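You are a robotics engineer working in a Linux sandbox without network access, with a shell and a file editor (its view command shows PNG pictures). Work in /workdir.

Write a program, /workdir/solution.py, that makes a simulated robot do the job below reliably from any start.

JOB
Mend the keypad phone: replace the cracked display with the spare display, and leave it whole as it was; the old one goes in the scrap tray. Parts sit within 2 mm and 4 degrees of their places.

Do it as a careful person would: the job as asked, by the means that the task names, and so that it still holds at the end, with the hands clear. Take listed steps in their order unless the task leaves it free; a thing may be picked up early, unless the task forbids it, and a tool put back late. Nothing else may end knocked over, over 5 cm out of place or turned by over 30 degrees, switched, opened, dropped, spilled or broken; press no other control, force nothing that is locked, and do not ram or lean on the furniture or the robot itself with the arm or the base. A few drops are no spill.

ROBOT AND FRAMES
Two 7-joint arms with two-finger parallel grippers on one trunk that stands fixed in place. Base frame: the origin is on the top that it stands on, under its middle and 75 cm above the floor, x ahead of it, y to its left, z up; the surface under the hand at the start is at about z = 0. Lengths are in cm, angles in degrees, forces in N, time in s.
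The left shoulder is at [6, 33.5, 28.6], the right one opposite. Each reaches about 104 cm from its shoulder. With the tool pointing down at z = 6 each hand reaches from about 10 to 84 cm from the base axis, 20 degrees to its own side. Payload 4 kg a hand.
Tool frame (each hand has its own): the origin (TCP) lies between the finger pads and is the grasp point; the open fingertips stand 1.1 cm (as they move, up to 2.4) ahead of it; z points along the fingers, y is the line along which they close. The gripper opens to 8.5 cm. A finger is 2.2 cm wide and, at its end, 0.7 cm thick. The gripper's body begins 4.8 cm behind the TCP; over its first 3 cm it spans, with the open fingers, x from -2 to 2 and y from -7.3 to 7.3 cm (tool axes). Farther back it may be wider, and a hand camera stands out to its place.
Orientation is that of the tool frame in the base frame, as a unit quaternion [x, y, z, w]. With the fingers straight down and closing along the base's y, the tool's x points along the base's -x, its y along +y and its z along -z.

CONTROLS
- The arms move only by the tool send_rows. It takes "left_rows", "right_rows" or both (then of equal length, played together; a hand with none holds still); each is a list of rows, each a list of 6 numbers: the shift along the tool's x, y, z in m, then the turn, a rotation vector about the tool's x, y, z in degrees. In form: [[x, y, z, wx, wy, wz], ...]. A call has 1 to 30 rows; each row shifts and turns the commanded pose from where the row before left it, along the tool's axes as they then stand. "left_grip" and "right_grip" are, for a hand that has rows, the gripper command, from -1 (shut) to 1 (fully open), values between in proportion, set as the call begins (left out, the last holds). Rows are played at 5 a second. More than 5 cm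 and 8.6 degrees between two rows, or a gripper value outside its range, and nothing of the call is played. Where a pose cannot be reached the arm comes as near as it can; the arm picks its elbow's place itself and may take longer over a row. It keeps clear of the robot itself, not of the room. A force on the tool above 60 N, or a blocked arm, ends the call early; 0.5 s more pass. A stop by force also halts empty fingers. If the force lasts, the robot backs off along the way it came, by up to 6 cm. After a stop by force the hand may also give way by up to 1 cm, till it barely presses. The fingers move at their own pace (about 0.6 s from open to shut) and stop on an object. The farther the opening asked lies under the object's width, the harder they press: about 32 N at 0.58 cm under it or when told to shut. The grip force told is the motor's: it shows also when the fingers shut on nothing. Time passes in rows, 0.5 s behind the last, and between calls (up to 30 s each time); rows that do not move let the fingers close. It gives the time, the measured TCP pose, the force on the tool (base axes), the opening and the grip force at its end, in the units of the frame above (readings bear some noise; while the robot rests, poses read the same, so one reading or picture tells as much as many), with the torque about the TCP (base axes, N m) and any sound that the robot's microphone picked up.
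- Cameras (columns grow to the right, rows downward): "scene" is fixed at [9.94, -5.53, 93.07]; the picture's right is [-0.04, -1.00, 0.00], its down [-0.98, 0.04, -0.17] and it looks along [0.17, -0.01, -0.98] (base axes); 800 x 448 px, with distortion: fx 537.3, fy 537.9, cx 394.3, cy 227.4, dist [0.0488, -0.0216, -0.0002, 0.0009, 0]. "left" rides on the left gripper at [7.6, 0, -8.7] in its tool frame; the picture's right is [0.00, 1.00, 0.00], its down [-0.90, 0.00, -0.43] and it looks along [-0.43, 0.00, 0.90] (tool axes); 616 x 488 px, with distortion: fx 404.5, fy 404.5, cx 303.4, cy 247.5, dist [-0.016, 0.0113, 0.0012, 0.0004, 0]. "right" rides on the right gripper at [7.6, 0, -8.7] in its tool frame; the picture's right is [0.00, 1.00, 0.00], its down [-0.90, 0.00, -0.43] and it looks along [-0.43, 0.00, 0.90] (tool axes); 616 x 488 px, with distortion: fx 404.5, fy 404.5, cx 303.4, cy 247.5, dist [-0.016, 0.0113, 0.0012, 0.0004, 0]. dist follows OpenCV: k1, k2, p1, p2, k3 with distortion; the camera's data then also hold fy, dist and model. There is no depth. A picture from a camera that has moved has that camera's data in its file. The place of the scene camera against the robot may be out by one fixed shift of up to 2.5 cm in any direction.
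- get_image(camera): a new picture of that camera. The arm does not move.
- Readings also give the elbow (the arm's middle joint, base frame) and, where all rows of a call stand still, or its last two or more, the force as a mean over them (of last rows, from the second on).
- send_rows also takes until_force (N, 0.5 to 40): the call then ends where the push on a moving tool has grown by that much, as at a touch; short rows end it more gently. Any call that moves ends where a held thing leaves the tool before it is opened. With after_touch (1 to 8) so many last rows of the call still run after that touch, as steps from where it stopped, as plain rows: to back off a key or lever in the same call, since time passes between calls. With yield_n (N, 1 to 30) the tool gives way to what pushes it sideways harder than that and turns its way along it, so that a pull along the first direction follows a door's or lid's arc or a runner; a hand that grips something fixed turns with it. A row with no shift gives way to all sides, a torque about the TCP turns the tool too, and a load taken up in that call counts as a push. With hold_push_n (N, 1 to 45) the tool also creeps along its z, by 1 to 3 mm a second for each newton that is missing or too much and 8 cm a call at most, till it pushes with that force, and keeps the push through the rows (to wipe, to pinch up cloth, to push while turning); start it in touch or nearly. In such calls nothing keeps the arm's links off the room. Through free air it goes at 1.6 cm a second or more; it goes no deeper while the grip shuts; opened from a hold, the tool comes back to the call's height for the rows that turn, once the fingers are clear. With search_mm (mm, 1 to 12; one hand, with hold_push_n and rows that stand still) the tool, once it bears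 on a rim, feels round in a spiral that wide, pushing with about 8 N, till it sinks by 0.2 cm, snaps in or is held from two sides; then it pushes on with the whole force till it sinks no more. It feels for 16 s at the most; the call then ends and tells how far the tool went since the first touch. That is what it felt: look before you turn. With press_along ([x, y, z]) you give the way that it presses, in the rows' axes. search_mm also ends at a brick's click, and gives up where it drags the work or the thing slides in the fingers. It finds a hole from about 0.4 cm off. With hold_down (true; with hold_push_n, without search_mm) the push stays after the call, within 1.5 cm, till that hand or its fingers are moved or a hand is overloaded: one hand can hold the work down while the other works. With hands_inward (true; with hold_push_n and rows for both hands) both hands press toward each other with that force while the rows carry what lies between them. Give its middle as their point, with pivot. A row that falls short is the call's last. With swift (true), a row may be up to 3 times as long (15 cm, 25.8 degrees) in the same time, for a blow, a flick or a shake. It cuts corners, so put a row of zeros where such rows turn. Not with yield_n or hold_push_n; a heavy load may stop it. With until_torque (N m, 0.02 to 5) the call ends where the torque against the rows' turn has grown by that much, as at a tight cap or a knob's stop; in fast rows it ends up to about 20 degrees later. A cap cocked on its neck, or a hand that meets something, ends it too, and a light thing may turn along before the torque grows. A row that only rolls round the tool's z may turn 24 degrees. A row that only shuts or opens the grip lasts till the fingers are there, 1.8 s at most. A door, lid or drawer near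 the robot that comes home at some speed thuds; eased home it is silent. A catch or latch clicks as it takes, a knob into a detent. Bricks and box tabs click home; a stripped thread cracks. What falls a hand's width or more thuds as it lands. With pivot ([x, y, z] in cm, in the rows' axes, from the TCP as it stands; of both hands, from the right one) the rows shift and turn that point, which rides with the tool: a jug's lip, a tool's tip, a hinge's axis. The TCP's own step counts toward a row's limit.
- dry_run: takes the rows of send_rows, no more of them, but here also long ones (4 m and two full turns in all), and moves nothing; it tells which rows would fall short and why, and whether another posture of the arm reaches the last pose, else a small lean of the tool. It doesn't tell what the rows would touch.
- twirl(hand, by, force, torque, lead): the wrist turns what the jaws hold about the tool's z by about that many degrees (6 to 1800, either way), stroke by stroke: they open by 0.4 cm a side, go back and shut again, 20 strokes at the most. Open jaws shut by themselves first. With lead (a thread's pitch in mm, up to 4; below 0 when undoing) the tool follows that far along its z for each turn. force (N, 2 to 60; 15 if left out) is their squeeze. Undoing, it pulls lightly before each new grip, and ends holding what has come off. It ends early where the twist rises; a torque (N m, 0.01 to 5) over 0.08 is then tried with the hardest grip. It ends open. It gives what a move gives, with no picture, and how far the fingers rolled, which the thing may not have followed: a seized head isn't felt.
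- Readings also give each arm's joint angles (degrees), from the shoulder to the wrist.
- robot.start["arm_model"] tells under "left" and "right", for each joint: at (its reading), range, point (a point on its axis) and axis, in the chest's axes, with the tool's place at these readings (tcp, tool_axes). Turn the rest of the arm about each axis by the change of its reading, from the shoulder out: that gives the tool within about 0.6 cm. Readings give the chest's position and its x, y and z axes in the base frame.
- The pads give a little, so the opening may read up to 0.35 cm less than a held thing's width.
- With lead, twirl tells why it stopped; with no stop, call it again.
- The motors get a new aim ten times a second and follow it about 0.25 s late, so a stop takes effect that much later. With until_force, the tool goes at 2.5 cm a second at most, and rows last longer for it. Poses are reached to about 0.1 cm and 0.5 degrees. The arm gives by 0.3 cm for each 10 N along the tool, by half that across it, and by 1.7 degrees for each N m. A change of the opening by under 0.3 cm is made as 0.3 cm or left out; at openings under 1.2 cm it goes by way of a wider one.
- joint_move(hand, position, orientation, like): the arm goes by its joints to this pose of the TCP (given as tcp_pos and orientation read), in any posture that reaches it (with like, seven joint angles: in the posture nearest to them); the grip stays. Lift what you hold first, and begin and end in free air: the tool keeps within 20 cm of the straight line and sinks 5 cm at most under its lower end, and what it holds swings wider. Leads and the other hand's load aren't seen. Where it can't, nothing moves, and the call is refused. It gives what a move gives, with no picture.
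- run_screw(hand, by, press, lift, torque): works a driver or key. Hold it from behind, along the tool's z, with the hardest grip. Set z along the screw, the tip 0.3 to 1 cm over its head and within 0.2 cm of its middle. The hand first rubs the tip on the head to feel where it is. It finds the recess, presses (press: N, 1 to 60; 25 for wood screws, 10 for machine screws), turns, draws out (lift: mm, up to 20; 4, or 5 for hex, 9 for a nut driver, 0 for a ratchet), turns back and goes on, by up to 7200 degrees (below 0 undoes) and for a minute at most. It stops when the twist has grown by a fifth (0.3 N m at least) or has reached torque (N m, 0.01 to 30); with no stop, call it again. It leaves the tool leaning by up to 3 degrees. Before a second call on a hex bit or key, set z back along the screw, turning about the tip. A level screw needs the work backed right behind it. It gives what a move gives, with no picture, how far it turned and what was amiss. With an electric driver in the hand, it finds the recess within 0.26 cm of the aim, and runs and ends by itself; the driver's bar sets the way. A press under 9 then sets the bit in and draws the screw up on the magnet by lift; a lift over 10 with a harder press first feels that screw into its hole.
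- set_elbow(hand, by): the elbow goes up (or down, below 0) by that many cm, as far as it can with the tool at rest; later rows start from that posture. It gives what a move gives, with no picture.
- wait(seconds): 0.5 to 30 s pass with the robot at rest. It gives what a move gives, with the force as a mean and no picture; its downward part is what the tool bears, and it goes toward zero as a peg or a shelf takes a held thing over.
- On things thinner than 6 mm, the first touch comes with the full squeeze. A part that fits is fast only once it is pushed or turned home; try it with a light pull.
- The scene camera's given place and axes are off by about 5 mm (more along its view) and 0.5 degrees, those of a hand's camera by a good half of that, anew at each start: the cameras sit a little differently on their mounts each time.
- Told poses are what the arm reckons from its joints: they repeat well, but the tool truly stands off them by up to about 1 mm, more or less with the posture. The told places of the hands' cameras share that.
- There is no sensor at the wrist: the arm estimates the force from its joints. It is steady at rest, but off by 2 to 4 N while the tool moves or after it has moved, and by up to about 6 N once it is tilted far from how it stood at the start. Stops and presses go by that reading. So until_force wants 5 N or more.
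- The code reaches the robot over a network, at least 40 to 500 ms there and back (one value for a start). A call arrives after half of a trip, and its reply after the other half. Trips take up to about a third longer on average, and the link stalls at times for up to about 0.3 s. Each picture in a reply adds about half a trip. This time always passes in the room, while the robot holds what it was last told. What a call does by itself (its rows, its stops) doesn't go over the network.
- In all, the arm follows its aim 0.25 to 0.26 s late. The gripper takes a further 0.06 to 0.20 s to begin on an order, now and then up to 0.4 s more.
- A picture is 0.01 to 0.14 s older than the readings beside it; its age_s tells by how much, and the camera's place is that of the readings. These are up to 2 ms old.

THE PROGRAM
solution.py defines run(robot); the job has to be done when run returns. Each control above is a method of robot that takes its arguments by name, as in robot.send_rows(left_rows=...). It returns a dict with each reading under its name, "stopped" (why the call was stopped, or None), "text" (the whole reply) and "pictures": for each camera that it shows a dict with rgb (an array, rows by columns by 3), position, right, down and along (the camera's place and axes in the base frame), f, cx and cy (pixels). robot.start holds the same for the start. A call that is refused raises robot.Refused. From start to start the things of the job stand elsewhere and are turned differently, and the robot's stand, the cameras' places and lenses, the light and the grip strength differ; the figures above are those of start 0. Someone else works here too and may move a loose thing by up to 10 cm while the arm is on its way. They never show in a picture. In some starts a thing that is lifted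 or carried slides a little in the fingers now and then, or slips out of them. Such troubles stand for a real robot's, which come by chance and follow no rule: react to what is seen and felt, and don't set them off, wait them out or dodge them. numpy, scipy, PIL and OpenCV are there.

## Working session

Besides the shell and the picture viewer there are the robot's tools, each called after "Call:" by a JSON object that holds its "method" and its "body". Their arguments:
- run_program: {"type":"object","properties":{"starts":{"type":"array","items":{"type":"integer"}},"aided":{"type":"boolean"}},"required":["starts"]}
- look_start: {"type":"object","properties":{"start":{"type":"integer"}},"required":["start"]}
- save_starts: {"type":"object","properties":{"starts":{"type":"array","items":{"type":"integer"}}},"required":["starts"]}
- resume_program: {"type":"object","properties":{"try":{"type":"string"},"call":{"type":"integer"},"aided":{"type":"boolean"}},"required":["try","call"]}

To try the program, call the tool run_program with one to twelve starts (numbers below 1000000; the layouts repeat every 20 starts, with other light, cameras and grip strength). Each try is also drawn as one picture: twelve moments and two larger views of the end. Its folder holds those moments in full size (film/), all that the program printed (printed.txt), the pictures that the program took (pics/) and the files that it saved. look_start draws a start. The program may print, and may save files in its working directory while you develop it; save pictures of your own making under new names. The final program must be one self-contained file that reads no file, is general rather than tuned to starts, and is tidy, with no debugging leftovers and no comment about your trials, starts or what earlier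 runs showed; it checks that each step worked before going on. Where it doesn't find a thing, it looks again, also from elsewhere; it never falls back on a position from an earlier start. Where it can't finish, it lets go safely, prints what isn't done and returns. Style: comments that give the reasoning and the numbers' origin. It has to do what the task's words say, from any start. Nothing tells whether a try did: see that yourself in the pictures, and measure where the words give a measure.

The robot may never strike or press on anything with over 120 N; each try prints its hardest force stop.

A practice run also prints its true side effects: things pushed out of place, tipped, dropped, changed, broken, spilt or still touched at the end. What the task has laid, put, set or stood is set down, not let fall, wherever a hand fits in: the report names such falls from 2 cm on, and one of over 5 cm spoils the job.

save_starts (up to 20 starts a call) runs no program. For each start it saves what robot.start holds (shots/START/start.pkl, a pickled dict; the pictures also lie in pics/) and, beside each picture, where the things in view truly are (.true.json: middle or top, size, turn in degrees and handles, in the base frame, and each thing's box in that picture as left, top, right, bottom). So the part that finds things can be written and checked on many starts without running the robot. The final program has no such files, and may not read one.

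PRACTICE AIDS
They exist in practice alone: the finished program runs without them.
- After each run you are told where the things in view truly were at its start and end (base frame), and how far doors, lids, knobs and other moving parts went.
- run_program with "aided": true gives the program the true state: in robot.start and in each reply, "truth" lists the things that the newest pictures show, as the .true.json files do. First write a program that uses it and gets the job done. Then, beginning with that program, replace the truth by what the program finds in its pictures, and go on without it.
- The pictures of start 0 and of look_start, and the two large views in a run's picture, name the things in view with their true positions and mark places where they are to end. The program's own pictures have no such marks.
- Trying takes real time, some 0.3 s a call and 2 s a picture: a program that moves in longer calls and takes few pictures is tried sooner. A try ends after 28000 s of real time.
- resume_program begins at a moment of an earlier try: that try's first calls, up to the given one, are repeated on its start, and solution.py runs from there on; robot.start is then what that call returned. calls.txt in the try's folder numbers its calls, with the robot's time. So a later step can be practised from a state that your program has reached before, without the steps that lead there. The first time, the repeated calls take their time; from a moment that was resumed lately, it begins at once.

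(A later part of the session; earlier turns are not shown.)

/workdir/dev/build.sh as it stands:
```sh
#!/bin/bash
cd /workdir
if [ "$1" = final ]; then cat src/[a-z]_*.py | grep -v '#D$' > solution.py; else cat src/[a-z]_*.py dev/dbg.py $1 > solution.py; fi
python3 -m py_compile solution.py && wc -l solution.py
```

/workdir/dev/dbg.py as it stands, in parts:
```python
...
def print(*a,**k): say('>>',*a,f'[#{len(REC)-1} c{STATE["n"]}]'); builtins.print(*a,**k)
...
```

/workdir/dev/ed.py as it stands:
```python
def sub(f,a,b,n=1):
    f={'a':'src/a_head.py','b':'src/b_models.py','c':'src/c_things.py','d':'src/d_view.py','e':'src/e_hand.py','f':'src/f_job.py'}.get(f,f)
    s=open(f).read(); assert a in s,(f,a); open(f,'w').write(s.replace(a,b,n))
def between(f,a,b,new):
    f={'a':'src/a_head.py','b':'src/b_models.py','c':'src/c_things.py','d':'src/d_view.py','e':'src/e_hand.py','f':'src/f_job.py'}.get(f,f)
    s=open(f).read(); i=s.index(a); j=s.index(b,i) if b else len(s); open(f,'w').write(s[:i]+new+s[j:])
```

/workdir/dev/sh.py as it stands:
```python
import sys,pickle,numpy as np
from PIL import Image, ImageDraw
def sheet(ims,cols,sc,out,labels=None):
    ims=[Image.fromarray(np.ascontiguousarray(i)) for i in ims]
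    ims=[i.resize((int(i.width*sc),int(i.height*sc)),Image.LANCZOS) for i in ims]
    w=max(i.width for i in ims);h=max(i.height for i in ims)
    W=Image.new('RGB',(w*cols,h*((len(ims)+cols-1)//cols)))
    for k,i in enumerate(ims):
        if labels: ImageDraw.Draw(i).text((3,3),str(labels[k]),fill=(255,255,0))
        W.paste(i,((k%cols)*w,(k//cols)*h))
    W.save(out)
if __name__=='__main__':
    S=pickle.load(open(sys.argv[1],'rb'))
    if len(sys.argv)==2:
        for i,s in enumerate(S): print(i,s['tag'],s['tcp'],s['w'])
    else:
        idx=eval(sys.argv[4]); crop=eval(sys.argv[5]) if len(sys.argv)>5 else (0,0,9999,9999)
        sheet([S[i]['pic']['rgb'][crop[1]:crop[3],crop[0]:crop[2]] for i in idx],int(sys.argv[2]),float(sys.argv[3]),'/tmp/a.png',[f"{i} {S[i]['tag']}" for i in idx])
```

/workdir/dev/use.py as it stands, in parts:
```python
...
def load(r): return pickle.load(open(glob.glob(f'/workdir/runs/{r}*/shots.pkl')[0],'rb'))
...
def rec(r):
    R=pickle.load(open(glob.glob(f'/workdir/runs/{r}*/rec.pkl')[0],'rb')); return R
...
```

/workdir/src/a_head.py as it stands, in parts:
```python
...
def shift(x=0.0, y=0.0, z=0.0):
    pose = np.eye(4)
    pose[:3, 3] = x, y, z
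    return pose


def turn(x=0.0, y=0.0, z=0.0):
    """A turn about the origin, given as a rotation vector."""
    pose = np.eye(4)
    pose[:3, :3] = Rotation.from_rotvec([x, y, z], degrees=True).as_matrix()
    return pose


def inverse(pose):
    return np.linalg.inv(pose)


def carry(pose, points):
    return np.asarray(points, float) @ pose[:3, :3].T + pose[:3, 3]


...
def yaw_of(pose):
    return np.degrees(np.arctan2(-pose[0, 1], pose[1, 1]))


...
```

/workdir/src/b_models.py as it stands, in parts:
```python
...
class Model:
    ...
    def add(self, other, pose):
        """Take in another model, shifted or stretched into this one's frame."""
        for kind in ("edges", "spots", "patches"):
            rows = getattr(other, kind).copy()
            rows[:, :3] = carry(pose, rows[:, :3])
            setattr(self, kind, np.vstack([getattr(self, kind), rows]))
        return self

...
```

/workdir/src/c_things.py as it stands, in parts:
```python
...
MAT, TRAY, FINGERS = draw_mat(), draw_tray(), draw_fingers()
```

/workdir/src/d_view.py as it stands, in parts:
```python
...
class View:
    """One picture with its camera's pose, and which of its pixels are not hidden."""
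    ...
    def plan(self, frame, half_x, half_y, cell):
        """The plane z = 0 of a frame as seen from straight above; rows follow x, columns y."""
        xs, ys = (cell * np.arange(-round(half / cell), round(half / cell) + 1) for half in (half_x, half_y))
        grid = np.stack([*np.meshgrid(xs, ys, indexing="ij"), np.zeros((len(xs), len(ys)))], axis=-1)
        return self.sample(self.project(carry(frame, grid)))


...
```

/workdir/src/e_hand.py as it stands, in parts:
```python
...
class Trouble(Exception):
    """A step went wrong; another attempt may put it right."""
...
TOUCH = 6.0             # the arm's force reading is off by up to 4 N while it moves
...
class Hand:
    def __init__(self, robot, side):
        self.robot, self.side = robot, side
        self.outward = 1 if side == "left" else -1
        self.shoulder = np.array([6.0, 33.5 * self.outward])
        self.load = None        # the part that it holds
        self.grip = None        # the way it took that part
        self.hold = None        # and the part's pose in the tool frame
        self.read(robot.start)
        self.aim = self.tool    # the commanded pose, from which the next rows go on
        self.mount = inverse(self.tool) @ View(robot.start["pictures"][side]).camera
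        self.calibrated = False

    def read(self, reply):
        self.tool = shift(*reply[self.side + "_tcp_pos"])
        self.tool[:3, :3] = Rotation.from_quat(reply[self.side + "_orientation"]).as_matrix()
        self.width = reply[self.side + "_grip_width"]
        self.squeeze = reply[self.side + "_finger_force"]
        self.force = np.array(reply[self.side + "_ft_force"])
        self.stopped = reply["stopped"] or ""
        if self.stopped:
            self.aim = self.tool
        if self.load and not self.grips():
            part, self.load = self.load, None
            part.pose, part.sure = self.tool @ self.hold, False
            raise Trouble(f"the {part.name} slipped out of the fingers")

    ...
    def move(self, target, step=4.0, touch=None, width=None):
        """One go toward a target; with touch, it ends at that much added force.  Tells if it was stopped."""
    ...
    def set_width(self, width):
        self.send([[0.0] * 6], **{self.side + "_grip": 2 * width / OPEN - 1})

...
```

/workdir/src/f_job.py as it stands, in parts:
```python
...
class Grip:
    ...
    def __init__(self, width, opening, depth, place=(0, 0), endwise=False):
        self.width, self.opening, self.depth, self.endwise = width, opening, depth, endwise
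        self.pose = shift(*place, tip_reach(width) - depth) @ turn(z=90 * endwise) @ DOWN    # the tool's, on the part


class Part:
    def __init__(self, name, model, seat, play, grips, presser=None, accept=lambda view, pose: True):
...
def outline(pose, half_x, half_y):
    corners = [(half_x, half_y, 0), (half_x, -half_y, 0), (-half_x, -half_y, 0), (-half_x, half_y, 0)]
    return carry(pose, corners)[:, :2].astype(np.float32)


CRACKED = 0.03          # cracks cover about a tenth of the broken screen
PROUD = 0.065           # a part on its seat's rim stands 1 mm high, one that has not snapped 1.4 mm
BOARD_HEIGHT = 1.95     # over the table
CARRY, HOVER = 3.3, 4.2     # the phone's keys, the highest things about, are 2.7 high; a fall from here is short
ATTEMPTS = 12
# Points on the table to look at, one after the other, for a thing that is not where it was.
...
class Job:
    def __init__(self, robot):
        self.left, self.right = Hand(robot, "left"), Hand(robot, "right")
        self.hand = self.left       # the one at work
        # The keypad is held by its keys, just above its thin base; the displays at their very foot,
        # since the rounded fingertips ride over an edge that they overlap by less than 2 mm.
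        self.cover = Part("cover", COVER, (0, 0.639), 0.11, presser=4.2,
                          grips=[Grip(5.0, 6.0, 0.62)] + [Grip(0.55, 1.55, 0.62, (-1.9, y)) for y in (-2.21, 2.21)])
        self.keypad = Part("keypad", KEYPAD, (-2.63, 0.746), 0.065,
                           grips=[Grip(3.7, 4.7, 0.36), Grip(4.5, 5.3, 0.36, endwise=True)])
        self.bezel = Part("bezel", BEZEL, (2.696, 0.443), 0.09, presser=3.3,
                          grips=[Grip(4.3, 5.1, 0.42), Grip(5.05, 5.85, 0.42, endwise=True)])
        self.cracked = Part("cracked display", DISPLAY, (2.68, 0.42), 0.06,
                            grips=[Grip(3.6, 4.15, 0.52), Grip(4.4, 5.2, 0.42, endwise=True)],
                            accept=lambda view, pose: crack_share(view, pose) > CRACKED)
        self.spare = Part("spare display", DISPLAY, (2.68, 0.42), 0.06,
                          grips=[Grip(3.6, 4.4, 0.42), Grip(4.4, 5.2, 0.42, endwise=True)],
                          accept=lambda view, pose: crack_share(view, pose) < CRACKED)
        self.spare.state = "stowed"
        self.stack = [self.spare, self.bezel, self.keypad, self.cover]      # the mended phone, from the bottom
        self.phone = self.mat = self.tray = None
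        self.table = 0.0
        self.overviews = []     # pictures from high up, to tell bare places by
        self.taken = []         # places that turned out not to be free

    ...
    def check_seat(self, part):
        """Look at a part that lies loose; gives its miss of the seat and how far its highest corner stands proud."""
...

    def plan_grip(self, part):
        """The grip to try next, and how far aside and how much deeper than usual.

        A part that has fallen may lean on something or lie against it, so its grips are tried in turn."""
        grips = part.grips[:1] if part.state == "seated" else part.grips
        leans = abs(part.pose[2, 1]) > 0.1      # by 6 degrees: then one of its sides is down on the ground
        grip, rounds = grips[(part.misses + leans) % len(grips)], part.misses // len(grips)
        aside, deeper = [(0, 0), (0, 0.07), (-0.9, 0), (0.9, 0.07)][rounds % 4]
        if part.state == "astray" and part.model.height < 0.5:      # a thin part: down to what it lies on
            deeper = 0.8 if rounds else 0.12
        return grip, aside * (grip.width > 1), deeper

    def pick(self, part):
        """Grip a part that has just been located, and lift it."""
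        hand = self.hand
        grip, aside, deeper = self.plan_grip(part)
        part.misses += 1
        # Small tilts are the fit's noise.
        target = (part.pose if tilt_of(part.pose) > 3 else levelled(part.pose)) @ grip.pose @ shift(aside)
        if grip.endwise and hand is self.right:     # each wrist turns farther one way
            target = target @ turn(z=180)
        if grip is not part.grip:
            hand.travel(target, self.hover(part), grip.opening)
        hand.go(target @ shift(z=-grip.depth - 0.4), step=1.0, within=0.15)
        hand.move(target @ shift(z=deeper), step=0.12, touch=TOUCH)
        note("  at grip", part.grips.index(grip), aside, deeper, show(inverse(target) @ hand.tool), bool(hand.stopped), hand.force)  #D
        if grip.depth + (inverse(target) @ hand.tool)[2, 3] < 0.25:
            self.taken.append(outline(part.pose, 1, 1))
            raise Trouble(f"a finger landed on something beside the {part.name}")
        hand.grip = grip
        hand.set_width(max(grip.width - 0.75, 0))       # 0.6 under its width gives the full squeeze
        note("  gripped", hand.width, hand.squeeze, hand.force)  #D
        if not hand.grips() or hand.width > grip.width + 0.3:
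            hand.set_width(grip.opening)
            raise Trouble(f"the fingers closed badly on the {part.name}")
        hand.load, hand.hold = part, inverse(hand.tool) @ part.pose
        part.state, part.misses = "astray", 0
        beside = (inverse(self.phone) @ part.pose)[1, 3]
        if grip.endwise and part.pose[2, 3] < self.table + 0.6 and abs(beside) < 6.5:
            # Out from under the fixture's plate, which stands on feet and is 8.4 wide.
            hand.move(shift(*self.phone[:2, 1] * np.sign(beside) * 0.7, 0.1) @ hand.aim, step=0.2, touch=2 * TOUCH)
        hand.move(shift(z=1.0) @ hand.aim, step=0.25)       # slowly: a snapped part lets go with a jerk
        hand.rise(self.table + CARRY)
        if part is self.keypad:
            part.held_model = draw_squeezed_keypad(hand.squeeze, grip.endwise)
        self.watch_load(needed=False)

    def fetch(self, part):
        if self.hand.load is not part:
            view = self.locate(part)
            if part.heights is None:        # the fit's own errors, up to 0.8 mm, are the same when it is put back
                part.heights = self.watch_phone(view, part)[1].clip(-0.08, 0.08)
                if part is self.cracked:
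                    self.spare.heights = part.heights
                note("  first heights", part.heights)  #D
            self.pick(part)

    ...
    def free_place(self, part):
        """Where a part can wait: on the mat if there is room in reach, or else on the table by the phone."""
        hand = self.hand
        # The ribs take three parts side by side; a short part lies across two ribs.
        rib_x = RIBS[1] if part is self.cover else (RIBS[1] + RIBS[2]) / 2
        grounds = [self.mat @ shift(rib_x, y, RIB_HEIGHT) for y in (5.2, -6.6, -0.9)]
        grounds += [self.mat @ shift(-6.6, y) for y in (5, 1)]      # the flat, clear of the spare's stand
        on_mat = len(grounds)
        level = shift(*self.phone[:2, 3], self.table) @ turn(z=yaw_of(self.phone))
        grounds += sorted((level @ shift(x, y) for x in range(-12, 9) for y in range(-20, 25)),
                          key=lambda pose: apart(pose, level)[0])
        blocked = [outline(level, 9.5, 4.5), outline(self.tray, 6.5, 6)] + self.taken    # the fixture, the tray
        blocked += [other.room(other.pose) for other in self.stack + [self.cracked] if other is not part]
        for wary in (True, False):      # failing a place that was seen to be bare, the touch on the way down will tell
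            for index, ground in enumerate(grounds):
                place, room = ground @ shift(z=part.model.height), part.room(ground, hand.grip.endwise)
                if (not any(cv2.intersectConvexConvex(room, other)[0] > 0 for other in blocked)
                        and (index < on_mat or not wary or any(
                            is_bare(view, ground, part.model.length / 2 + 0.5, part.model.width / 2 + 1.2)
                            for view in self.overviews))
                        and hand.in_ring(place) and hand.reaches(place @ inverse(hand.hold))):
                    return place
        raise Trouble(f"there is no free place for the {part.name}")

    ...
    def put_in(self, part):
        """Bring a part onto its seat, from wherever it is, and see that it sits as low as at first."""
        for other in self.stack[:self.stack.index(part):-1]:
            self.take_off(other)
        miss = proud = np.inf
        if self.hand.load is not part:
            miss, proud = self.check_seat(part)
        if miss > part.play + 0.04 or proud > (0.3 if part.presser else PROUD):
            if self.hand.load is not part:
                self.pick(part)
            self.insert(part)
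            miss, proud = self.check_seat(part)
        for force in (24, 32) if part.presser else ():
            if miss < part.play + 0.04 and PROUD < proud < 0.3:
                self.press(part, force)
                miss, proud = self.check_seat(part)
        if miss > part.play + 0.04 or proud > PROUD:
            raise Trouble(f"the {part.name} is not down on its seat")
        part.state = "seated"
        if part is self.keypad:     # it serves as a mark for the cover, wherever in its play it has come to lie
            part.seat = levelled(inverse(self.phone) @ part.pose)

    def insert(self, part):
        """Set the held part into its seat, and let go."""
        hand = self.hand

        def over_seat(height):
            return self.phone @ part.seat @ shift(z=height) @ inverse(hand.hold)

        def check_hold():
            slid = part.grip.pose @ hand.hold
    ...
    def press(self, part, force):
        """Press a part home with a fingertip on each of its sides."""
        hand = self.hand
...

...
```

```bash
cd /workdir; cp -r src /tmp/src_029; cat > /tmp/p.py <<'EOF'
exec(open('dev/ed.py').read())
# 1. the snap, by ear
sub('e','''    def __init__(self, robot, side):
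        self.robot, self.side = robot, side
''','''    def __init__(self, robot, side, sounds):
        self.robot, self.side = robot, side
        self.sounds = sounds    # what the microphone picks up during its moves goes onto this list
''')
sub('e','''        self.calibrated = False
''','''        self.calibrated = False
        self.depth_fix = 0.0    # its grips go that much deeper: the camera's height may still be 1 mm off
''')
sub('e','''        self.stopped = reply["stopped"] or ""
''','''        self.sounds += [line for line in reply["text"].splitlines() if line.startswith("heard")]
        self.stopped = reply["stopped"] or ""
''')
sub('f','''        self.left, self.right = Hand(robot, "left"), Hand(robot, "right")
''','''        self.sounds = []            # since the last part was gripped
        self.left, self.right = Hand(robot, "left", self.sounds), Hand(robot, "right", self.sounds)
''')
between('f','''        for force in (24, 32) if part.presser else ():''','''    def insert(self, part):''','''        for force in (24, 32) if part.presser else ():
            if miss < part.play + 0.04 and proud < 0.3 and not self.snapped():
                self.press(part, force)
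                miss, proud = self.check_seat(part)
        # After a snap the picture only has to rule out a gross fault.
        if miss > part.play + 0.04 or proud > (2 * PROUD if part.presser and self.snapped() else PROUD):
            raise Trouble(f"the {part.name} is not down on its seat")
        part.state = "seated"
        if part is self.keypad:     # it serves as a mark for the cover, wherever in its play it has come to lie
            lies = inverse(self.phone) @ part.pose
            part.seat = shift(*lies[:2, 3], part.seat[2, 3]) @ turn(z=yaw_of(lies))

    def snapped(self):
        return any("snap" in sound for sound in self.sounds)

''')
# 2, 3. choice and order of the grips
between('f','''    def plan_grip(self, part):''','''        # Small tilts are the fit's noise.''','''    def hindered(self, part, grip):
        """Whether a finger would come down on the tray, on the fixture's plate, or on the ground beside a part that leans."""
        tool = part.pose @ grip.pose
        things = [outline(self.tray, TRAY.length / 2, TRAY.width / 2)]
        if part.pose[2, 3] < self.table + PLATE_HEIGHT + 0.2:
            things.append(outline(self.phone, *PLATE))
        # A finger is 2.2 wide, and 1.8 thick at the height of the tray's rim.
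        fingers = [outline(tool @ shift(y=side * (grip.opening / 2 + 0.9)), 1.2, 0.9) for side in (-1, 1)]
        # Its tip lands up to 1.1 from the part's side, and has to get 0.3 under the part's top.
        return (part.model.height - 1.1 * abs(tool[2, 1]) < 0.3
                or any(overlap(finger, thing) for finger in fingers for thing in things))

    def plan_grip(self, part):
        """The grip to try next, and how far aside and how much deeper than usual.

        A part that has fallen may lean on something or lie against it, so its grips get two tries each, in turn."""
        grips = part.grips[:1] if part.state == "seated" else sorted(part.grips, key=lambda grip: self.hindered(part, grip))
        rounds, index = divmod(part.misses // 2, len(grips))
        aside = (0, 0, -0.9, 0.9)[rounds % 4] * (grips[index].width > 1)
        deeper = self.hand.depth_fix
        if part.state == "astray" and part.model.height < 0.5:      # a thin part: down to what it lies on
            deeper += 0.8 if rounds or part.misses % 2 else 0.12
        return grips[index], aside, deeper

    def pick(self, part):
        """Grip a part that has just been located, and lift it."""
        hand = self.hand
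        grip, aside, deeper = self.plan_grip(part)
        part.misses += 1
''')
sub('f','''            self.taken.append(outline(part.pose, 1, 1))
            raise Trouble(f"a finger landed''','''            self.taken.append(outline(part.pose, 1, 1))
            part.misses += part.misses % 2      # no second try of this grip
            raise Trouble(f"a finger landed''')
sub('f','''        if not hand.grips() or hand.width > grip.width + 0.3:
            hand.set_width(grip.opening)
''','''        if not hand.grips() or hand.width > grip.width + 0.3:
            # Too high, the fingers ride over the part; too deep, they catch what is under it.
            hand.depth_fix = np.clip(hand.depth_fix + (-0.08 if hand.grips() else 0.08), -0.16, 0.16)
            hand.set_width(grip.opening)
''')
sub('f','''        part.state, part.misses = "astray", 0
''','''        part.state, part.misses = "astray", 0
        self.sounds.clear()
''')
sub('f','''CRACKED = 0.03 ''','''def overlap(a, b):
    return cv2.intersectConvexConvex(a, b)[0] > 0


CRACKED = 0.03 ''')
sub('f','''not any(cv2.intersectConvexConvex(room, other)[0] > 0 for other in blocked)''','''not any(overlap(room, other) for other in blocked)''')
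sub('f','''BOARD_HEIGHT = 1.95     # over the table
''','''BOARD_HEIGHT = 1.95     # over the table
PLATE, PLATE_HEIGHT = (9.2, 4.2), 1.0   # the plate of the phone's fixture: half its length and width, and its top
''')
EOF
python3 /tmp/p.py; grep -n "fixture" shots/0/pics/*.true.json shots/0/*.json 2>/dev/null | head -3; ls shots/0 shots/0/pics; python3 - <<'EOF'
import json,glob
for f in glob.glob('/workdir/shots/0/pics/*scene*.true.json'):
    d=json.load(open(f)); 
    for t in (d['things'] if isinstance(d,dict) else d): print({k:v for k,v in t.items() if k in('name','centre','size','yaw')})
import pickle
s=pickle.load(open('/workdir/shots/0/start.pkl','rb')); print([k for k in s]); print(s.get('text','NO TEXT')[:200])
EOF
```

```text
shots/0:
pics
start.pkl

shots/0/pics:
000_left.json
000_left.png
000_left.true.json
000_right.json
000_right.png
000_right.true.json
000_scene.json
000_scene.png
000_scene.true.json
{'name': 'spare display', 'centre': [26.5, 11.3, 1.3], 'size': [3.6, 4.4, 0.4], 'yaw': -86.0}
{'name': 'keypad', 'centre': [26.2, -5.0, 2.3], 'size': [4.2, 5.3, 0.8], 'yaw': -90.0}
{'name': 'display bezel', 'centre': [31.3, -5.0, 2.2], 'size': [4.3, 5.5, 0.5], 'yaw': -90.0}
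{'name': 'phone cover', 'centre': [28.8, -5.0, 2.2], 'size': [5.0, 11.6, 0.8], 'yaw': -90.0}
{'name': 'cracked display', 'centre': [31.5, -5.0, 2.2], 'size': [3.6, 4.4, 0.4], 'yaw': -90.0}
{'name': 'scrap', 'size': [9.4, 10.4], 'yaw': -90.0}
{'name': 'leaflet', 'centre': [57.3, -4.9, 13.3], 'size': [42.0, 19.3, 26.5], 'yaw': -97.0}
{'name': 'scrap tray', 'centre': [27.6, -21.6, 1.1], 'size': [10.0, 11.0, 2.2], 'yaw': -90.0}
{'name': 'parts mat', 'centre': [31.6, 16.2, 0.6], 'size': [18.0, 20.0, 1.1], 'yaw': -86.0}
{'name': 'keypad phone', 'centre': [28.8, -5.0, 1.5], 'size': [5.0, 11.9, 1.1], 'yaw': -90.0}
['stopped', 'text', 't', 'left_tcp_pos', 'left_orientation', 'left_ft_force', 'left_wrist_torque', 'left_grip_width', 'left_finger_force', 'left_joint angles', 'left_elbow', 'right_tcp_pos', 'right_orientation', 'right_ft_force', 'right_wrist_torque', 'right_grip_width', 'right_finger_force', 'right_joint angles', 'right_elbow', 'chest position', 'chest axes', 'pictures', 'arm_model']
t: 0.0
left_tcp_pos: [44.59, 11.19, 30.27]
left_orientation: [0.001, 1.0, -0.001, 0.0]
left_ft_force: [0.0, 0.0, 0.0]
left_wrist_torque: [0.0, 0.0, 0.0]
left_grip_width: 8.5
left_finger_force: 0.0
lef
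```

```bash
cd /workdir; cat dev/use.py; cat > /tmp/q.py <<'EOF'
exec(open('dev/use.py').read())
import pickle
R=pickle.load(open('runs/029_start43/rec.pkl','rb'))
r=R[2]; v=View(r['pic'],r['camera'])
fr=shift(28.85,-5.0,1.0)
rgb,seen=v.plan(fr,12,8,0.03)
im=(np.clip(rgb*0.6,0,1)*255).astype(np.uint8).copy()
for x in range(-12,13,1):
    cv2.line(im,(0,int((x+12)/0.03)),(12 if x%5 else 30,int((x+12)/0.03)),(255,0,0),1)
for y in range(-8,9,1):
    cv2.line(im,(int((y+8)/0.03),0),(int((y+8)/0.03),12 if y%5 else 30),(255,0,0),1)
cv2.rectangle(im,(int((8-4.2)/.03),int((12-9.2)/.03)),(int((8+4.2)/.03),int((12+9.2)/.03)),(0,255,255),1)
cv2.imwrite('/tmp/a.png',im[:,:,::-1])
EOF
dev/build.sh; python3 /tmp/q.py
```

```text
import sys,os,pickle,glob
sys.path.insert(0,'/workdir/dev')
for f in sorted(glob.glob('/workdir/src/[a-z]_*.py')): exec(compile(open(f).read(),f,'exec'))
from sh import sheet
np.set_printoptions(precision=3,suppress=True,linewidth=200)
def load(r): return pickle.load(open(glob.glob(f'/workdir/runs/{r}*/shots.pkl')[0],'rb'))
def tool_of(s):
    T=shift(*s['tcp']); T[:3,:3]=s['R']; return T
def show(T): return np.r_[T[:3,3],angles(T)].round(3)
def overlay(view,items,sc=3,pad=25,crop=True):
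    im=cv2.resize(view.picture['rgb'],None,fx=sc,fy=sc,interpolation=cv2.INTER_CUBIC); fr=cv2.resize(view.free,None,fx=sc,fy=sc,interpolation=cv2.INTER_NEAREST)
    im[fr<.5]=(im[fr<.5]*.7+np.array([0,0,70])).astype(np.uint8); allp=[]
    for m,T in items:
        if len(m.edges):
            pl,w,f,c=match_edges(view,m,T,2); px=view.project(carry(T,pl)); miss=(px*w).sum(1)-f
            for p,mm,cc in zip(px,miss,c): cv2.circle(im,tuple(((p+.5)*sc-.5).round().astype(int)),1+(sc>2),(0,255,255) if abs(mm)<.8 and cc>.1 else (255,0,255),-1)
            allp.append(px)
        if len(m.spots):
            px=view.project(carry(T,m.spots[:,:3])); allp.append(px)
            for p in px: cv2.circle(im,tuple(((p+.5)*sc-.5).round().astype(int)),2,(0,0,255),-1)
    if crop and allp:
        a=np.vstack(allp)
        if len(a):
            lo=np.maximum(a.min(0)-pad,0).astype(int)*sc; hi=(a.max(0)+pad).astype(int)*sc; im=im[lo[1]:hi[1],lo[0]:hi[0]]
    return im
LASTF=[]
def note(*a,**k):
    if 'fits' in k: LASTF[:]=k['fits']
def hide_fingers(v,T,w):
    tip=float(np.interp(w,[0,2,3.6,4.2,5,6,7,8.5],[2.44,2.44,2.32,2.25,2.11,1.92,1.66,1.1])); h=w/2
    for sd in (-1,1):
        v.hide(carry(T,block((-1.15,1.15),(sd*(h-.03),sd*(h+.8)),(tip+.03,tip-3.8))))
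        v.hide(carry(T,np.vstack([block((-1.0,1.0),(sd*(h+.3),sd*(h+1.7)),[tip-1]),block((-1.9,1.9),(sd*(h+.3),sd*(h+4)),[tip-6])])))
def rec(r):
    R=pickle.load(open(glob.glob(f'/workdir/runs/{r}*/rec.pkl')[0],'rb')); return R
def rview(e):
    v=View(e['pic'],e['camera']); h,w=v.free.shape
    v.free=np.unpackbits(e['free'])[:h*w].reshape(h,w).astype(np.float32); return v
def model_of(n):
    return globals()[n] if n!='PHONE' else draw_board(True)
1256 solution.py
```

View /tmp/a.png

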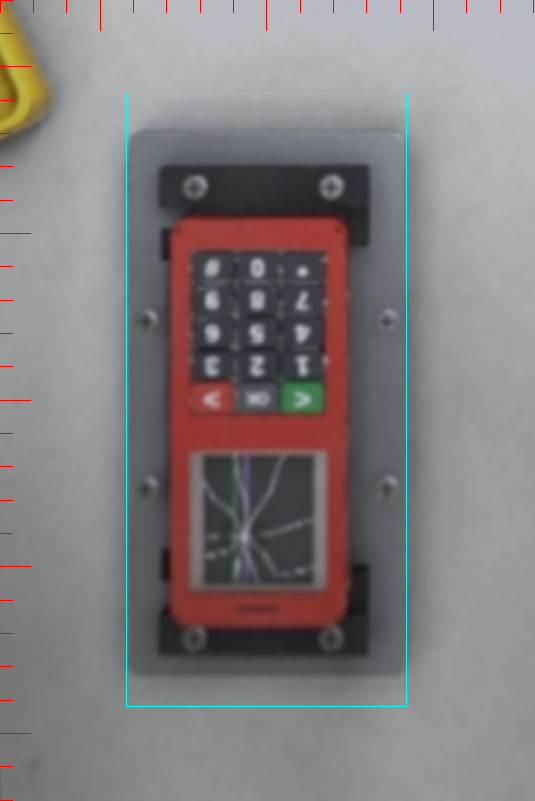

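```bash
cd /workdir; cat > /tmp/p.py <<'EOF'
exec(open('dev/ed.py').read())
sub('f','(9.2, 4.2), 1.0 ','(8.2, 4.2), 1.0 ')
between('f','''        beside = (inverse(self.phone) @ part.pose)[1, 3]''','''        hand.move(shift(z=1.0) @ hand.aim, step=0.25)''','''        if part.pose[2, 3] < self.table + 0.6:
            self.slide_clear(part)
''')
sub('f','''    def fetch(self, part):''','''    def slide_clear(self, part):
        """The plate stands on feet, so a thin part can slide under it; it comes out by the shortest way."""
        corners = carry(inverse(self.phone) @ part.pose, part.model.corners())[:, :2]
        signs = np.sign(corners.mean(axis=0))
        depths = np.add(PLATE, 0.4) - (corners * signs).min(axis=0)
        axis = depths.argmin()
        if depths[axis] > 0:
            way = self.phone[:2, axis] * signs[axis] * depths[axis]
            self.hand.move(shift(*way, 0.1) @ self.hand.aim, step=0.2, touch=2 * TOUCH)

    def fetch(self, part):''')
EOF
python3 /tmp/p.py; dev/build.sh
```

```text
1264 solution.py
```

Call:
{"method": "run_program", "body": {"starts": [60,61,62,63,68,71,73,75,79,65,76,78], "aided": true}}

```text
start 60: the program ran to its end; ended at 316 s after 232 calls; force stops 0; side effects: none; picture: runs/030_start60/film.png
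truly, at the start (base frame, cm): spare display middle [26.5, 11.3, 1.3], turned -86.0 degrees; keypad middle [26.2, -5.0, 2.3], turned -90.0 degrees; display bezel middle [31.3, -5.0, 2.2], turned -90.0 degrees; phone cover middle [28.8, -5.0, 2.2], turned -90.0 degrees; cracked display middle [31.5, -5.0, 2.2], turned -90.0 degrees; scrap top [27.6, -21.6, 0.4], turned -90.0 degrees; leaflet middle [57.3, -4.9, 13.3], turned -97.0 degrees; scrap tray middle [27.6, -21.6, 1.1], turned -90.0 degrees; parts mat middle [31.6, 16.2, 0.6], turned -86.0 degrees; keypad phone middle [28.8, -5.0, 1.5], turned -90.0 degrees
truly, at the end (base frame, cm): spare display middle [31.5, -5.0, 2.2], turned -90.0 degrees; keypad middle [26.2, -5.0, 2.3], turned -90.0 degrees; display bezel middle [31.3, -5.0, 2.2], turned -90.0 degrees; phone cover middle [28.8, -5.0, 2.2], turned -90.0 degrees; cracked display middle [27.7, -21.5, 0.6], turned -124.0 degrees; scrap top [27.6, -21.6, 0.4], turned -90.0 degrees; parts mat middle [31.6, 16.2, 0.6], turned -86.0 degrees; keypad phone middle [28.8, -5.0, 1.5], turned -90.0 degrees; leaflet middle [57.3, -4.9, 13.3], turned -97.0 degrees; scrap tray middle [27.6, -21.6, 1.1], turned -90.0 degrees
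fit the spare display: the spare display is not down on its seat
fit the cover: the cover needs a new grip
The phone is whole again with the spare display, and the cracked one is in the scrap tray.
END calls 232 pictures 67 t 315.9

start 61: the program ran to its end; ended at 232 s after 184 calls; force stops 0; side effects: none; picture: runs/030_start61/film.png
truly, at the start (base frame, cm): spare display middle [21.8, 12.2, 1.3], turned -85.0 degrees; keypad middle [26.2, -5.0, 2.3], turned -90.0 degrees; display bezel middle [31.3, -5.0, 2.2], turned -90.0 degrees; phone cover middle [28.8, -5.0, 2.2], turned -90.0 degrees; cracked display middle [31.5, -5.0, 2.2], turned -90.0 degrees; scrap top [25.2, -22.2, 0.4], turned -66.0 degrees; leaflet middle [55.9, -4.3, 13.3], turned -85.0 degrees; scrap tray middle [25.2, -22.2, 1.1], turned -66.0 degrees; parts mat middle [26.9, 17.1, 0.6], turned -85.0 degrees
truly, at the end (base frame, cm): spare display middle [31.5, -5.0, 2.2], turned -90.0 degrees; keypad middle [26.3, -5.0, 2.3], turned -90.0 degrees; display bezel middle [31.3, -5.0, 2.2], turned -90.0 degrees; phone cover middle [28.8, -5.0, 2.2], turned -90.0 degrees; cracked display middle [25.3, -22.2, 0.6], turned -125.0 degrees; scrap top [25.2, -22.2, 0.4], turned -66.0 degrees; parts mat middle [26.9, 17.1, 0.6], turned -85.0 degrees; keypad phone middle [28.8, -5.0, 1.5], turned -90.0 degrees; leaflet middle [55.9, -4.3, 13.3], turned -85.0 degrees; scrap tray middle [25.2, -22.2, 1.1], turned -66.0 degrees
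The phone is whole again with the spare display, and the cracked one is in the scrap tray.
END calls 184 pictures 54 t 232.3

start 62: the program ran to its end; ended at 287 s after 200 calls; force stops 0; side effects: none; picture: runs/030_start62/film.png
truly, at the start (base frame, cm): spare display middle [33.1, 9.1, 1.3], turned -69.0 degrees; keypad middle [26.2, -5.0, 2.3], turned -90.0 degrees; display bezel middle [31.3, -5.0, 2.2], turned -90.0 degrees; phone cover middle [28.8, -5.0, 2.2], turned -90.0 degrees; cracked display middle [31.5, -5.0, 2.2], turned -90.0 degrees; scrap top [23.1, -17.0, 0.4], turned -87.0 degrees; leaflet middle [60.5, -11.3, 13.3], turned -91.0 degrees; parts mat middle [36.6, 15.3, 0.6], turned -69.0 degrees; keypad phone middle [28.8, -5.0, 1.5], turned -90.0 degrees; scrap tray middle [23.1, -17.0, 1.1], turned -87.0 degrees
truly, at the end (base frame, cm): spare display middle [31.5, -5.0, 2.2], turned -90.0 degrees; keypad middle [26.3, -5.0, 2.3], turned -90.0 degrees; display bezel middle [31.3, -5.0, 2.2], turned -90.0 degrees; phone cover middle [28.8, -5.0, 2.2], turned -90.0 degrees; cracked display middle [23.1, -17.0, 0.6], turned -126.0 degrees; scrap top [23.1, -17.0, 0.4], turned -87.0 degrees; parts mat middle [36.6, 15.2, 0.6], turned -69.0 degrees; keypad phone middle [28.8, -5.0, 1.5], turned -90.0 degrees; scrap tray middle [23.1, -17.0, 1.1], turned -87.0 degrees; leaflet middle [60.5, -11.3, 13.3], turned -91.0 degrees
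fit the keypad: the keypad slipped out of the fingers
The phone is whole again with the spare display, and the cracked one is in the scrap tray.
END calls 200 pictures 57 t 286.8

start 63: the program ran to its end; ended at 227 s after 183 calls; force stops 0; side effects: none; picture: runs/030_start63/film.png
truly, at the start (base frame, cm): spare display middle [24.4, 11.6, 1.3], turned -93.0 degrees; keypad middle [26.2, -5.0, 2.3], turned -90.0 degrees; display bezel middle [31.3, -5.0, 2.2], turned -90.0 degrees; phone cover middle [28.8, -5.0, 2.2], turned -90.0 degrees; cracked display middle [31.5, -5.0, 2.2], turned -90.0 degrees; scrap top [17.2, -18.3, 0.4], turned -65.0 degrees; leaflet middle [55.1, -7.4, 13.3], turned -90.0 degrees; parts mat middle [30.1, 15.8, 0.6], turned -93.0 degrees; keypad phone middle [28.8, -5.0, 1.5], turned -90.0 degrees; scrap tray middle [17.2, -18.3, 1.1], turned -65.0 degrees
truly, at the end (base frame, cm): spare display middle [31.6, -5.0, 2.2], turned -90.0 degrees; keypad middle [26.3, -5.0, 2.3], turned -90.0 degrees; display bezel middle [31.3, -5.0, 2.2], turned -90.0 degrees; phone cover middle [28.8, -5.0, 2.2], turned -90.0 degrees; cracked display middle [17.3, -18.4, 0.6], turned -129.0 degrees; scrap top [17.2, -18.3, 0.4], turned -65.0 degrees; parts mat middle [30.1, 15.8, 0.6], turned -93.0 degrees; keypad phone middle [28.8, -5.0, 1.5], turned -90.0 degrees; leaflet middle [55.1, -7.4, 13.3], turned -90.0 degrees; scrap tray middle [17.2, -18.3, 1.1], turned -65.0 degrees
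The phone is whole again with the spare display, and the cracked one is in the scrap tray.
END calls 183 pictures 53 t 226.9

start 68: the program ran to its end; ended at 500 s after 417 calls; force stops 0; side effects: none; picture: runs/030_start68/film.png
truly, at the start (base frame, cm): spare display middle [11.8, 9.7, 1.3], turned -101.0 degrees; keypad middle [21.2, -5.0, 2.3], turned -90.0 degrees; display bezel middle [26.3, -5.0, 2.2], turned -90.0 degrees; phone cover middle [23.8, -5.0, 2.2], turned -90.0 degrees; cracked display middle [26.5, -5.0, 2.2], turned -90.0 degrees; scrap top [28.4, -26.2, 0.4], turned -70.0 degrees; leaflet middle [52.8, 0.1, 13.3], turned -90.0 degrees; scrap tray middle [28.4, -26.2, 1.1], turned -70.0 degrees
truly, at the end (base frame, cm): spare display middle [26.5, -5.0, 2.2], turned -90.0 degrees; keypad middle [23.8, -13.0, 0.4], turned -90.0 degrees; display bezel middle [26.2, -5.0, 2.2], turned -90.0 degrees; phone cover middle [19.9, 6.0, 1.1], turned -101.0 degrees; cracked display middle [28.5, -26.2, 0.6], turned -125.0 degrees; scrap top [28.4, -26.2, 0.4], turned -70.0 degrees; parts mat middle [18.0, 13.1, 0.6], turned -101.0 degrees; keypad phone middle [23.8, -5.0, 1.5], turned -90.0 degrees; leaflet middle [52.8, 0.1, 13.3], turned -90.0 degrees
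fit the bezel: a finger landed on something beside the bezel
fit the keypad: the keypad needs a new grip
fit the keypad: the keypad needs a new grip
fit the keypad: the keypad needs a new grip
fit the keypad: the keypad needs a new grip
fit the keypad: the keypad needs a new grip
fit the keypad: the keypad needs a new grip
fit the keypad: the keypad needs a new grip
fit the keypad: the keypad needs a new grip
fit the keypad: the keypad needs a new grip
fit the keypad: the keypad needs a new grip
fit the keypad: the keypad needs a new grip
fit the keypad: the keypad needs a new grip
Not done: gave up trying to fit the keypad.
Not in the phone: keypad, cover
The cracked display is in the scrap tray.
END calls 417 pictures 101 t 500.4

start 71: the program ran to its end; ended at 217 s after 189 calls; force stops 0; side effects: none; picture: runs/030_start71/film.png
truly, at the start (base frame, cm): spare display middle [17.6, 5.0, 1.3], turned -103.0 degrees; keypad middle [21.2, -10.0, 2.3], turned -90.0 degrees; display bezel middle [26.3, -10.0, 2.2], turned -90.0 degrees; phone cover middle [23.8, -10.0, 2.2], turned -90.0 degrees; cracked display middle [26.5, -10.0, 2.2], turned -90.0 degrees; scrap top [27.2, -23.9, 0.4], turned -115.0 degrees; leaflet middle [51.9, -1.1, 13.3], turned -91.0 degrees; keypad phone middle [23.8, -10.0, 1.5], turned -90.0 degrees; parts mat middle [23.9, 8.2, 0.6], turned -103.0 degrees; scrap tray middle [27.2, -23.9, 1.1], turned -115.0 degrees
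truly, at the end (base frame, cm): spare display middle [26.5, -10.0, 2.2], turned -90.0 degrees; keypad middle [21.2, -10.0, 2.3], turned -90.0 degrees; display bezel middle [26.3, -10.0, 2.2], turned -90.0 degrees; phone cover middle [23.8, -10.0, 2.2], turned -90.0 degrees; cracked display middle [27.3, -24.0, 0.6], turned -125.0 degrees; scrap top [27.2, -23.9, 0.4], turned -115.0 degrees; parts mat middle [23.9, 8.2, 0.6], turned -103.0 degrees; leaflet middle [51.9, -1.1, 13.3], turned -91.0 degrees; keypad phone middle [23.8, -10.0, 1.5], turned -90.0 degrees; shield can middle [39.5, 42.2, 1.2], turned -90.0 degrees; scrap tray middle [27.2, -23.9, 1.1], turned -115.0 degrees
The phone is whole again with the spare display, and the cracked one is in the scrap tray.
END calls 189 pictures 55 t 216.8

start 73: the program ran to its end; ended at 481 s after 358 calls; force stops 0; side effects: none; picture: runs/030_start73/film.png
truly, at the start (base frame, cm): spare display middle [15.1, 6.7, 1.3], turned -70.0 degrees; keypad middle [21.2, -5.0, 2.3], turned -90.0 degrees; display bezel middle [26.3, -5.0, 2.2], turned -90.0 degrees; phone cover middle [23.8, -5.0, 2.2], turned -90.0 degrees; cracked display middle [26.5, -5.0, 2.2], turned -90.0 degrees; scrap top [13.5, -17.5, 0.4], turned -80.0 degrees; leaflet middle [52.7, -0.7, 13.3], turned -92.0 degrees
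truly, at the end (base frame, cm): spare display middle [26.5, -5.0, 2.2], turned -90.0 degrees; keypad middle [23.8, -13.0, 0.4], turned -90.0 degrees; display bezel middle [30.6, -13.0, 0.2], turned -90.0 degrees; phone cover middle [24.0, 7.5, 1.1], turned -70.0 degrees; cracked display middle [13.6, -17.7, 0.6], turned -131.0 degrees; scrap top [13.5, -17.6, 0.4], turned -80.0 degrees; parts mat middle [18.7, 12.7, 0.6], turned -70.0 degrees; keypad phone middle [23.8, -5.0, 1.5], turned -90.0 degrees; leaflet middle [52.7, -0.7, 13.3], turned -92.0 degrees; scrap tray middle [13.5, -17.6, 1.1], turned -80.0 degrees
fit the bezel: the bezel needs a new grip
fit the bezel: the bezel needs a new grip
fit the bezel: the bezel needs a new grip
fit the bezel: the bezel needs a new grip
fit the bezel: the bezel needs a new grip
fit the bezel: the bezel needs a new grip
fit the bezel: the bezel needs a new grip
fit the bezel: the bezel needs a new grip
fit the bezel: the bezel needs a new grip
fit the bezel: the bezel needs a new grip
fit the bezel: the bezel slipped out of the fingers
fit the bezel: the bezel needs a new grip
Not done: gave up trying to fit the bezel.
Not in the phone: bezel, keypad, cover
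The cracked display is in the scrap tray.
END calls 358 pictures 86 t 480.7

start 75: the program ran to its end; ended at 320 s after 215 calls; force stops 0; side effects: none; picture: runs/030_start75/film.png
truly, at the start (base frame, cm): spare display middle [25.1, 12.0, 1.3], turned -95.0 degrees; keypad middle [26.2, -5.0, 2.3], turned -90.0 degrees; display bezel middle [31.3, -5.0, 2.2], turned -90.0 degrees; phone cover middle [28.8, -5.0, 2.2], turned -90.0 degrees; cracked display middle [31.5, -5.0, 2.2], turned -90.0 degrees; scrap top [35.6, -27.4, 0.4], turned -114.0 degrees; leaflet middle [57.2, -15.4, 13.3], turned -85.0 degrees; scrap tray middle [35.6, -27.4, 1.1], turned -114.0 degrees; parts mat middle [31.0, 16.0, 0.6], turned -95.0 degrees; keypad phone middle [28.8, -5.0, 1.5], turned -90.0 degrees
truly, at the end (base frame, cm): spare display middle [31.5, -5.0, 2.2], turned -90.0 degrees; keypad middle [26.2, -5.0, 2.3], turned -90.0 degrees; display bezel middle [31.2, -5.0, 2.2], turned -90.0 degrees; phone cover middle [28.8, -5.0, 2.2], turned -90.0 degrees; cracked display middle [35.7, -27.6, 0.6], turned -122.0 degrees; scrap top [35.6, -27.4, 0.4], turned -114.0 degrees; parts mat middle [31.0, 16.0, 0.6], turned -95.0 degrees; keypad phone middle [28.8, -5.0, 1.5], turned -90.0 degrees; leaflet middle [57.2, -15.4, 13.3], turned -85.0 degrees
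fit the spare display: the spare display is not down on its seat
fit the cover: the cover slipped out of the fingers
The phone is whole again with the spare display, and the cracked one is in the scrap tray.
END calls 215 pictures 63 t 320.0

start 79: the program ran to its end; ended at 270 s after 207 calls; force stops 0; side effects: none; picture: runs/030_start79/film.png
truly, at the start (base frame, cm): spare display middle [19.6, 8.9, 1.3], turned -123.0 degrees; keypad middle [26.2, -10.0, 2.3], turned -90.0 degrees; display bezel middle [31.3, -10.0, 2.2], turned -90.0 degrees; phone cover middle [28.8, -10.0, 2.2], turned -90.0 degrees; cracked display middle [31.5, -10.0, 2.2], turned -90.0 degrees; scrap top [32.0, -31.3, 0.4], turned -126.0 degrees; leaflet middle [56.4, -1.6, 13.3], turned -90.0 degrees; scrap tray middle [32.0, -31.3, 1.1], turned -126.0 degrees; keypad phone middle [28.8, -10.0, 1.5], turned -90.0 degrees; parts mat middle [26.6, 9.6, 0.6], turned -123.0 degrees
truly, at the end (base frame, cm): spare display middle [31.5, -10.0, 2.2], turned -90.0 degrees; keypad middle [26.2, -10.0, 2.3], turned -90.0 degrees; display bezel middle [31.2, -10.0, 2.2], turned -90.0 degrees; phone cover middle [28.8, -10.0, 2.2], turned -90.0 degrees; cracked display middle [32.1, -31.3, 0.6], turned -124.0 degrees; scrap top [32.0, -31.4, 0.4], turned -125.0 degrees; parts mat middle [26.6, 9.6, 0.6], turned -123.0 degrees; keypad phone middle [28.8, -10.0, 1.5], turned -90.0 degrees; leaflet middle [56.4, -1.6, 13.3], turned -90.0 degrees; scrap tray middle [32.0, -31.4, 1.1], turned -125.0 degrees
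put the cracked display in the scrap tray: the cracked display slipped out of the fingers
The phone is whole again with the spare display, and the cracked one is in the scrap tray.
END calls 207 pictures 61 t 269.5

start 65: the program ran to its end; ended at 255 s after 194 calls; force stops 0; side effects: none; picture: runs/030_start65/film.png
truly, at the start (base frame, cm): spare display middle [20.8, 6.7, 1.3], turned -73.0 degrees; keypad middle [26.2, -5.0, 2.3], turned -90.0 degrees; display bezel middle [31.3, -5.0, 2.2], turned -90.0 degrees; phone cover middle [28.8, -5.0, 2.2], turned -90.0 degrees; cracked display middle [31.5, -5.0, 2.2], turned -90.0 degrees; scrap top [36.4, -19.7, 0.4], turned -91.0 degrees; leaflet middle [55.9, -7.6, 13.3], turned -88.0 degrees; scrap tray middle [36.4, -19.7, 1.1], turned -91.0 degrees; parts mat middle [24.8, 12.6, 0.6], turned -73.0 degrees; keypad phone middle [28.8, -5.0, 1.5], turned -90.0 degrees
truly, at the end (base frame, cm): spare display middle [31.5, -5.0, 2.2], turned -90.0 degrees; keypad middle [26.3, -5.0, 2.3], turned -90.0 degrees; display bezel middle [31.3, -5.0, 2.2], turned -90.0 degrees; phone cover middle [28.8, -5.0, 2.2], turned -90.0 degrees; cracked display middle [36.6, -19.6, 0.6], turned -120.0 degrees; scrap top [36.4, -19.7, 0.4], turned -91.0 degrees; parts mat middle [24.7, 12.6, 0.6], turned -73.0 degrees; keypad phone middle [28.8, -5.0, 1.5], turned -90.0 degrees; leaflet middle [55.9, -7.6, 13.3], turned -88.0 degrees; scrap tray middle [36.4, -19.7, 1.1], turned -91.0 degrees
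fit the bezel: the bezel slipped out of the fingers
The phone is whole again with the spare display, and the cracked one is in the scrap tray.
END calls 194 pictures 55 t 254.4

start 76: the program ran to its end; ended at 244 s after 195 calls; force stops 0; side effects: none; picture: runs/030_start76/film.png
truly, at the start (base frame, cm): spare display middle [28.6, 11.5, 1.3], turned -90.0 degrees; keypad middle [26.2, -5.0, 2.3], turned -90.0 degrees; display bezel middle [31.3, -5.0, 2.2], turned -90.0 degrees; phone cover middle [28.8, -5.0, 2.2], turned -90.0 degrees; cracked display middle [31.5, -5.0, 2.2], turned -90.0 degrees; scrap top [33.6, -24.5, 0.4], turned -101.0 degrees; leaflet middle [59.6, -14.0, 13.3], turned -93.0 degrees; parts mat middle [34.1, 15.9, 0.6], turned -90.0 degrees; scrap tray middle [33.6, -24.5, 1.1], turned -101.0 degrees; keypad phone middle [28.8, -5.0, 1.5], turned -90.0 degrees
truly, at the end (base frame, cm): spare display middle [31.5, -5.0, 2.2], turned -90.0 degrees; keypad middle [26.2, -5.0, 2.3], turned -90.0 degrees; display bezel middle [31.3, -5.0, 2.2], turned -90.0 degrees; phone cover middle [28.8, -5.0, 2.2], turned -90.0 degrees; cracked display middle [33.7, -24.6, 0.6], turned -122.0 degrees; scrap top [33.6, -24.5, 0.4], turned -101.0 degrees; parts mat middle [34.1, 15.9, 0.6], turned -90.0 degrees; keypad phone middle [28.8, -5.0, 1.5], turned -90.0 degrees; leaflet middle [59.6, -14.0, 13.3], turned -93.0 degrees; scrap tray middle [33.6, -24.5, 1.1], turned -101.0 degrees
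The phone is whole again with the spare display, and the cracked one is in the scrap tray.
END calls 195 pictures 57 t 244.2

start 78: the program ran to its end; ended at 349 s after 208 calls; force stops 0; side effects: none; picture: runs/030_start78/film.png
truly, at the start (base frame, cm): spare display middle [21.6, 10.6, 1.3], turned -81.0 degrees; keypad middle [26.2, -5.0, 2.3], turned -90.0 degrees; display bezel middle [31.3, -5.0, 2.2], turned -90.0 degrees; phone cover middle [28.8, -5.0, 2.2], turned -90.0 degrees; cracked display middle [31.5, -5.0, 2.2], turned -90.0 degrees; scrap top [21.8, -25.4, 0.4], turned -72.0 degrees; leaflet middle [57.6, 0.2, 13.3], turned -85.0 degrees; scrap tray middle [21.8, -25.4, 1.1], turned -72.0 degrees; parts mat middle [26.3, 15.9, 0.6], turned -81.0 degrees
truly, at the end (base frame, cm): spare display middle [31.5, -5.0, 2.2], turned -90.0 degrees; keypad middle [26.3, -5.0, 2.3], turned -90.0 degrees; display bezel middle [31.3, -5.0, 2.2], turned -90.0 degrees; phone cover middle [28.8, -5.0, 2.2], turned -90.0 degrees; cracked display middle [21.8, -25.5, 0.6], turned -128.0 degrees; scrap top [21.8, -25.4, 0.4], turned -72.0 degrees; parts mat middle [26.3, 15.9, 0.6], turned -81.0 degrees; keypad phone middle [28.8, -5.0, 1.5], turned -90.0 degrees; leaflet middle [57.6, 0.2, 13.3], turned -85.0 degrees
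fit the bezel: the bezel needs a new grip
fit the keypad: the keypad slipped out of the fingers
The phone is whole again with the spare display, and the cracked one is in the scrap tray.
END calls 208 pictures 60 t 348.7
```

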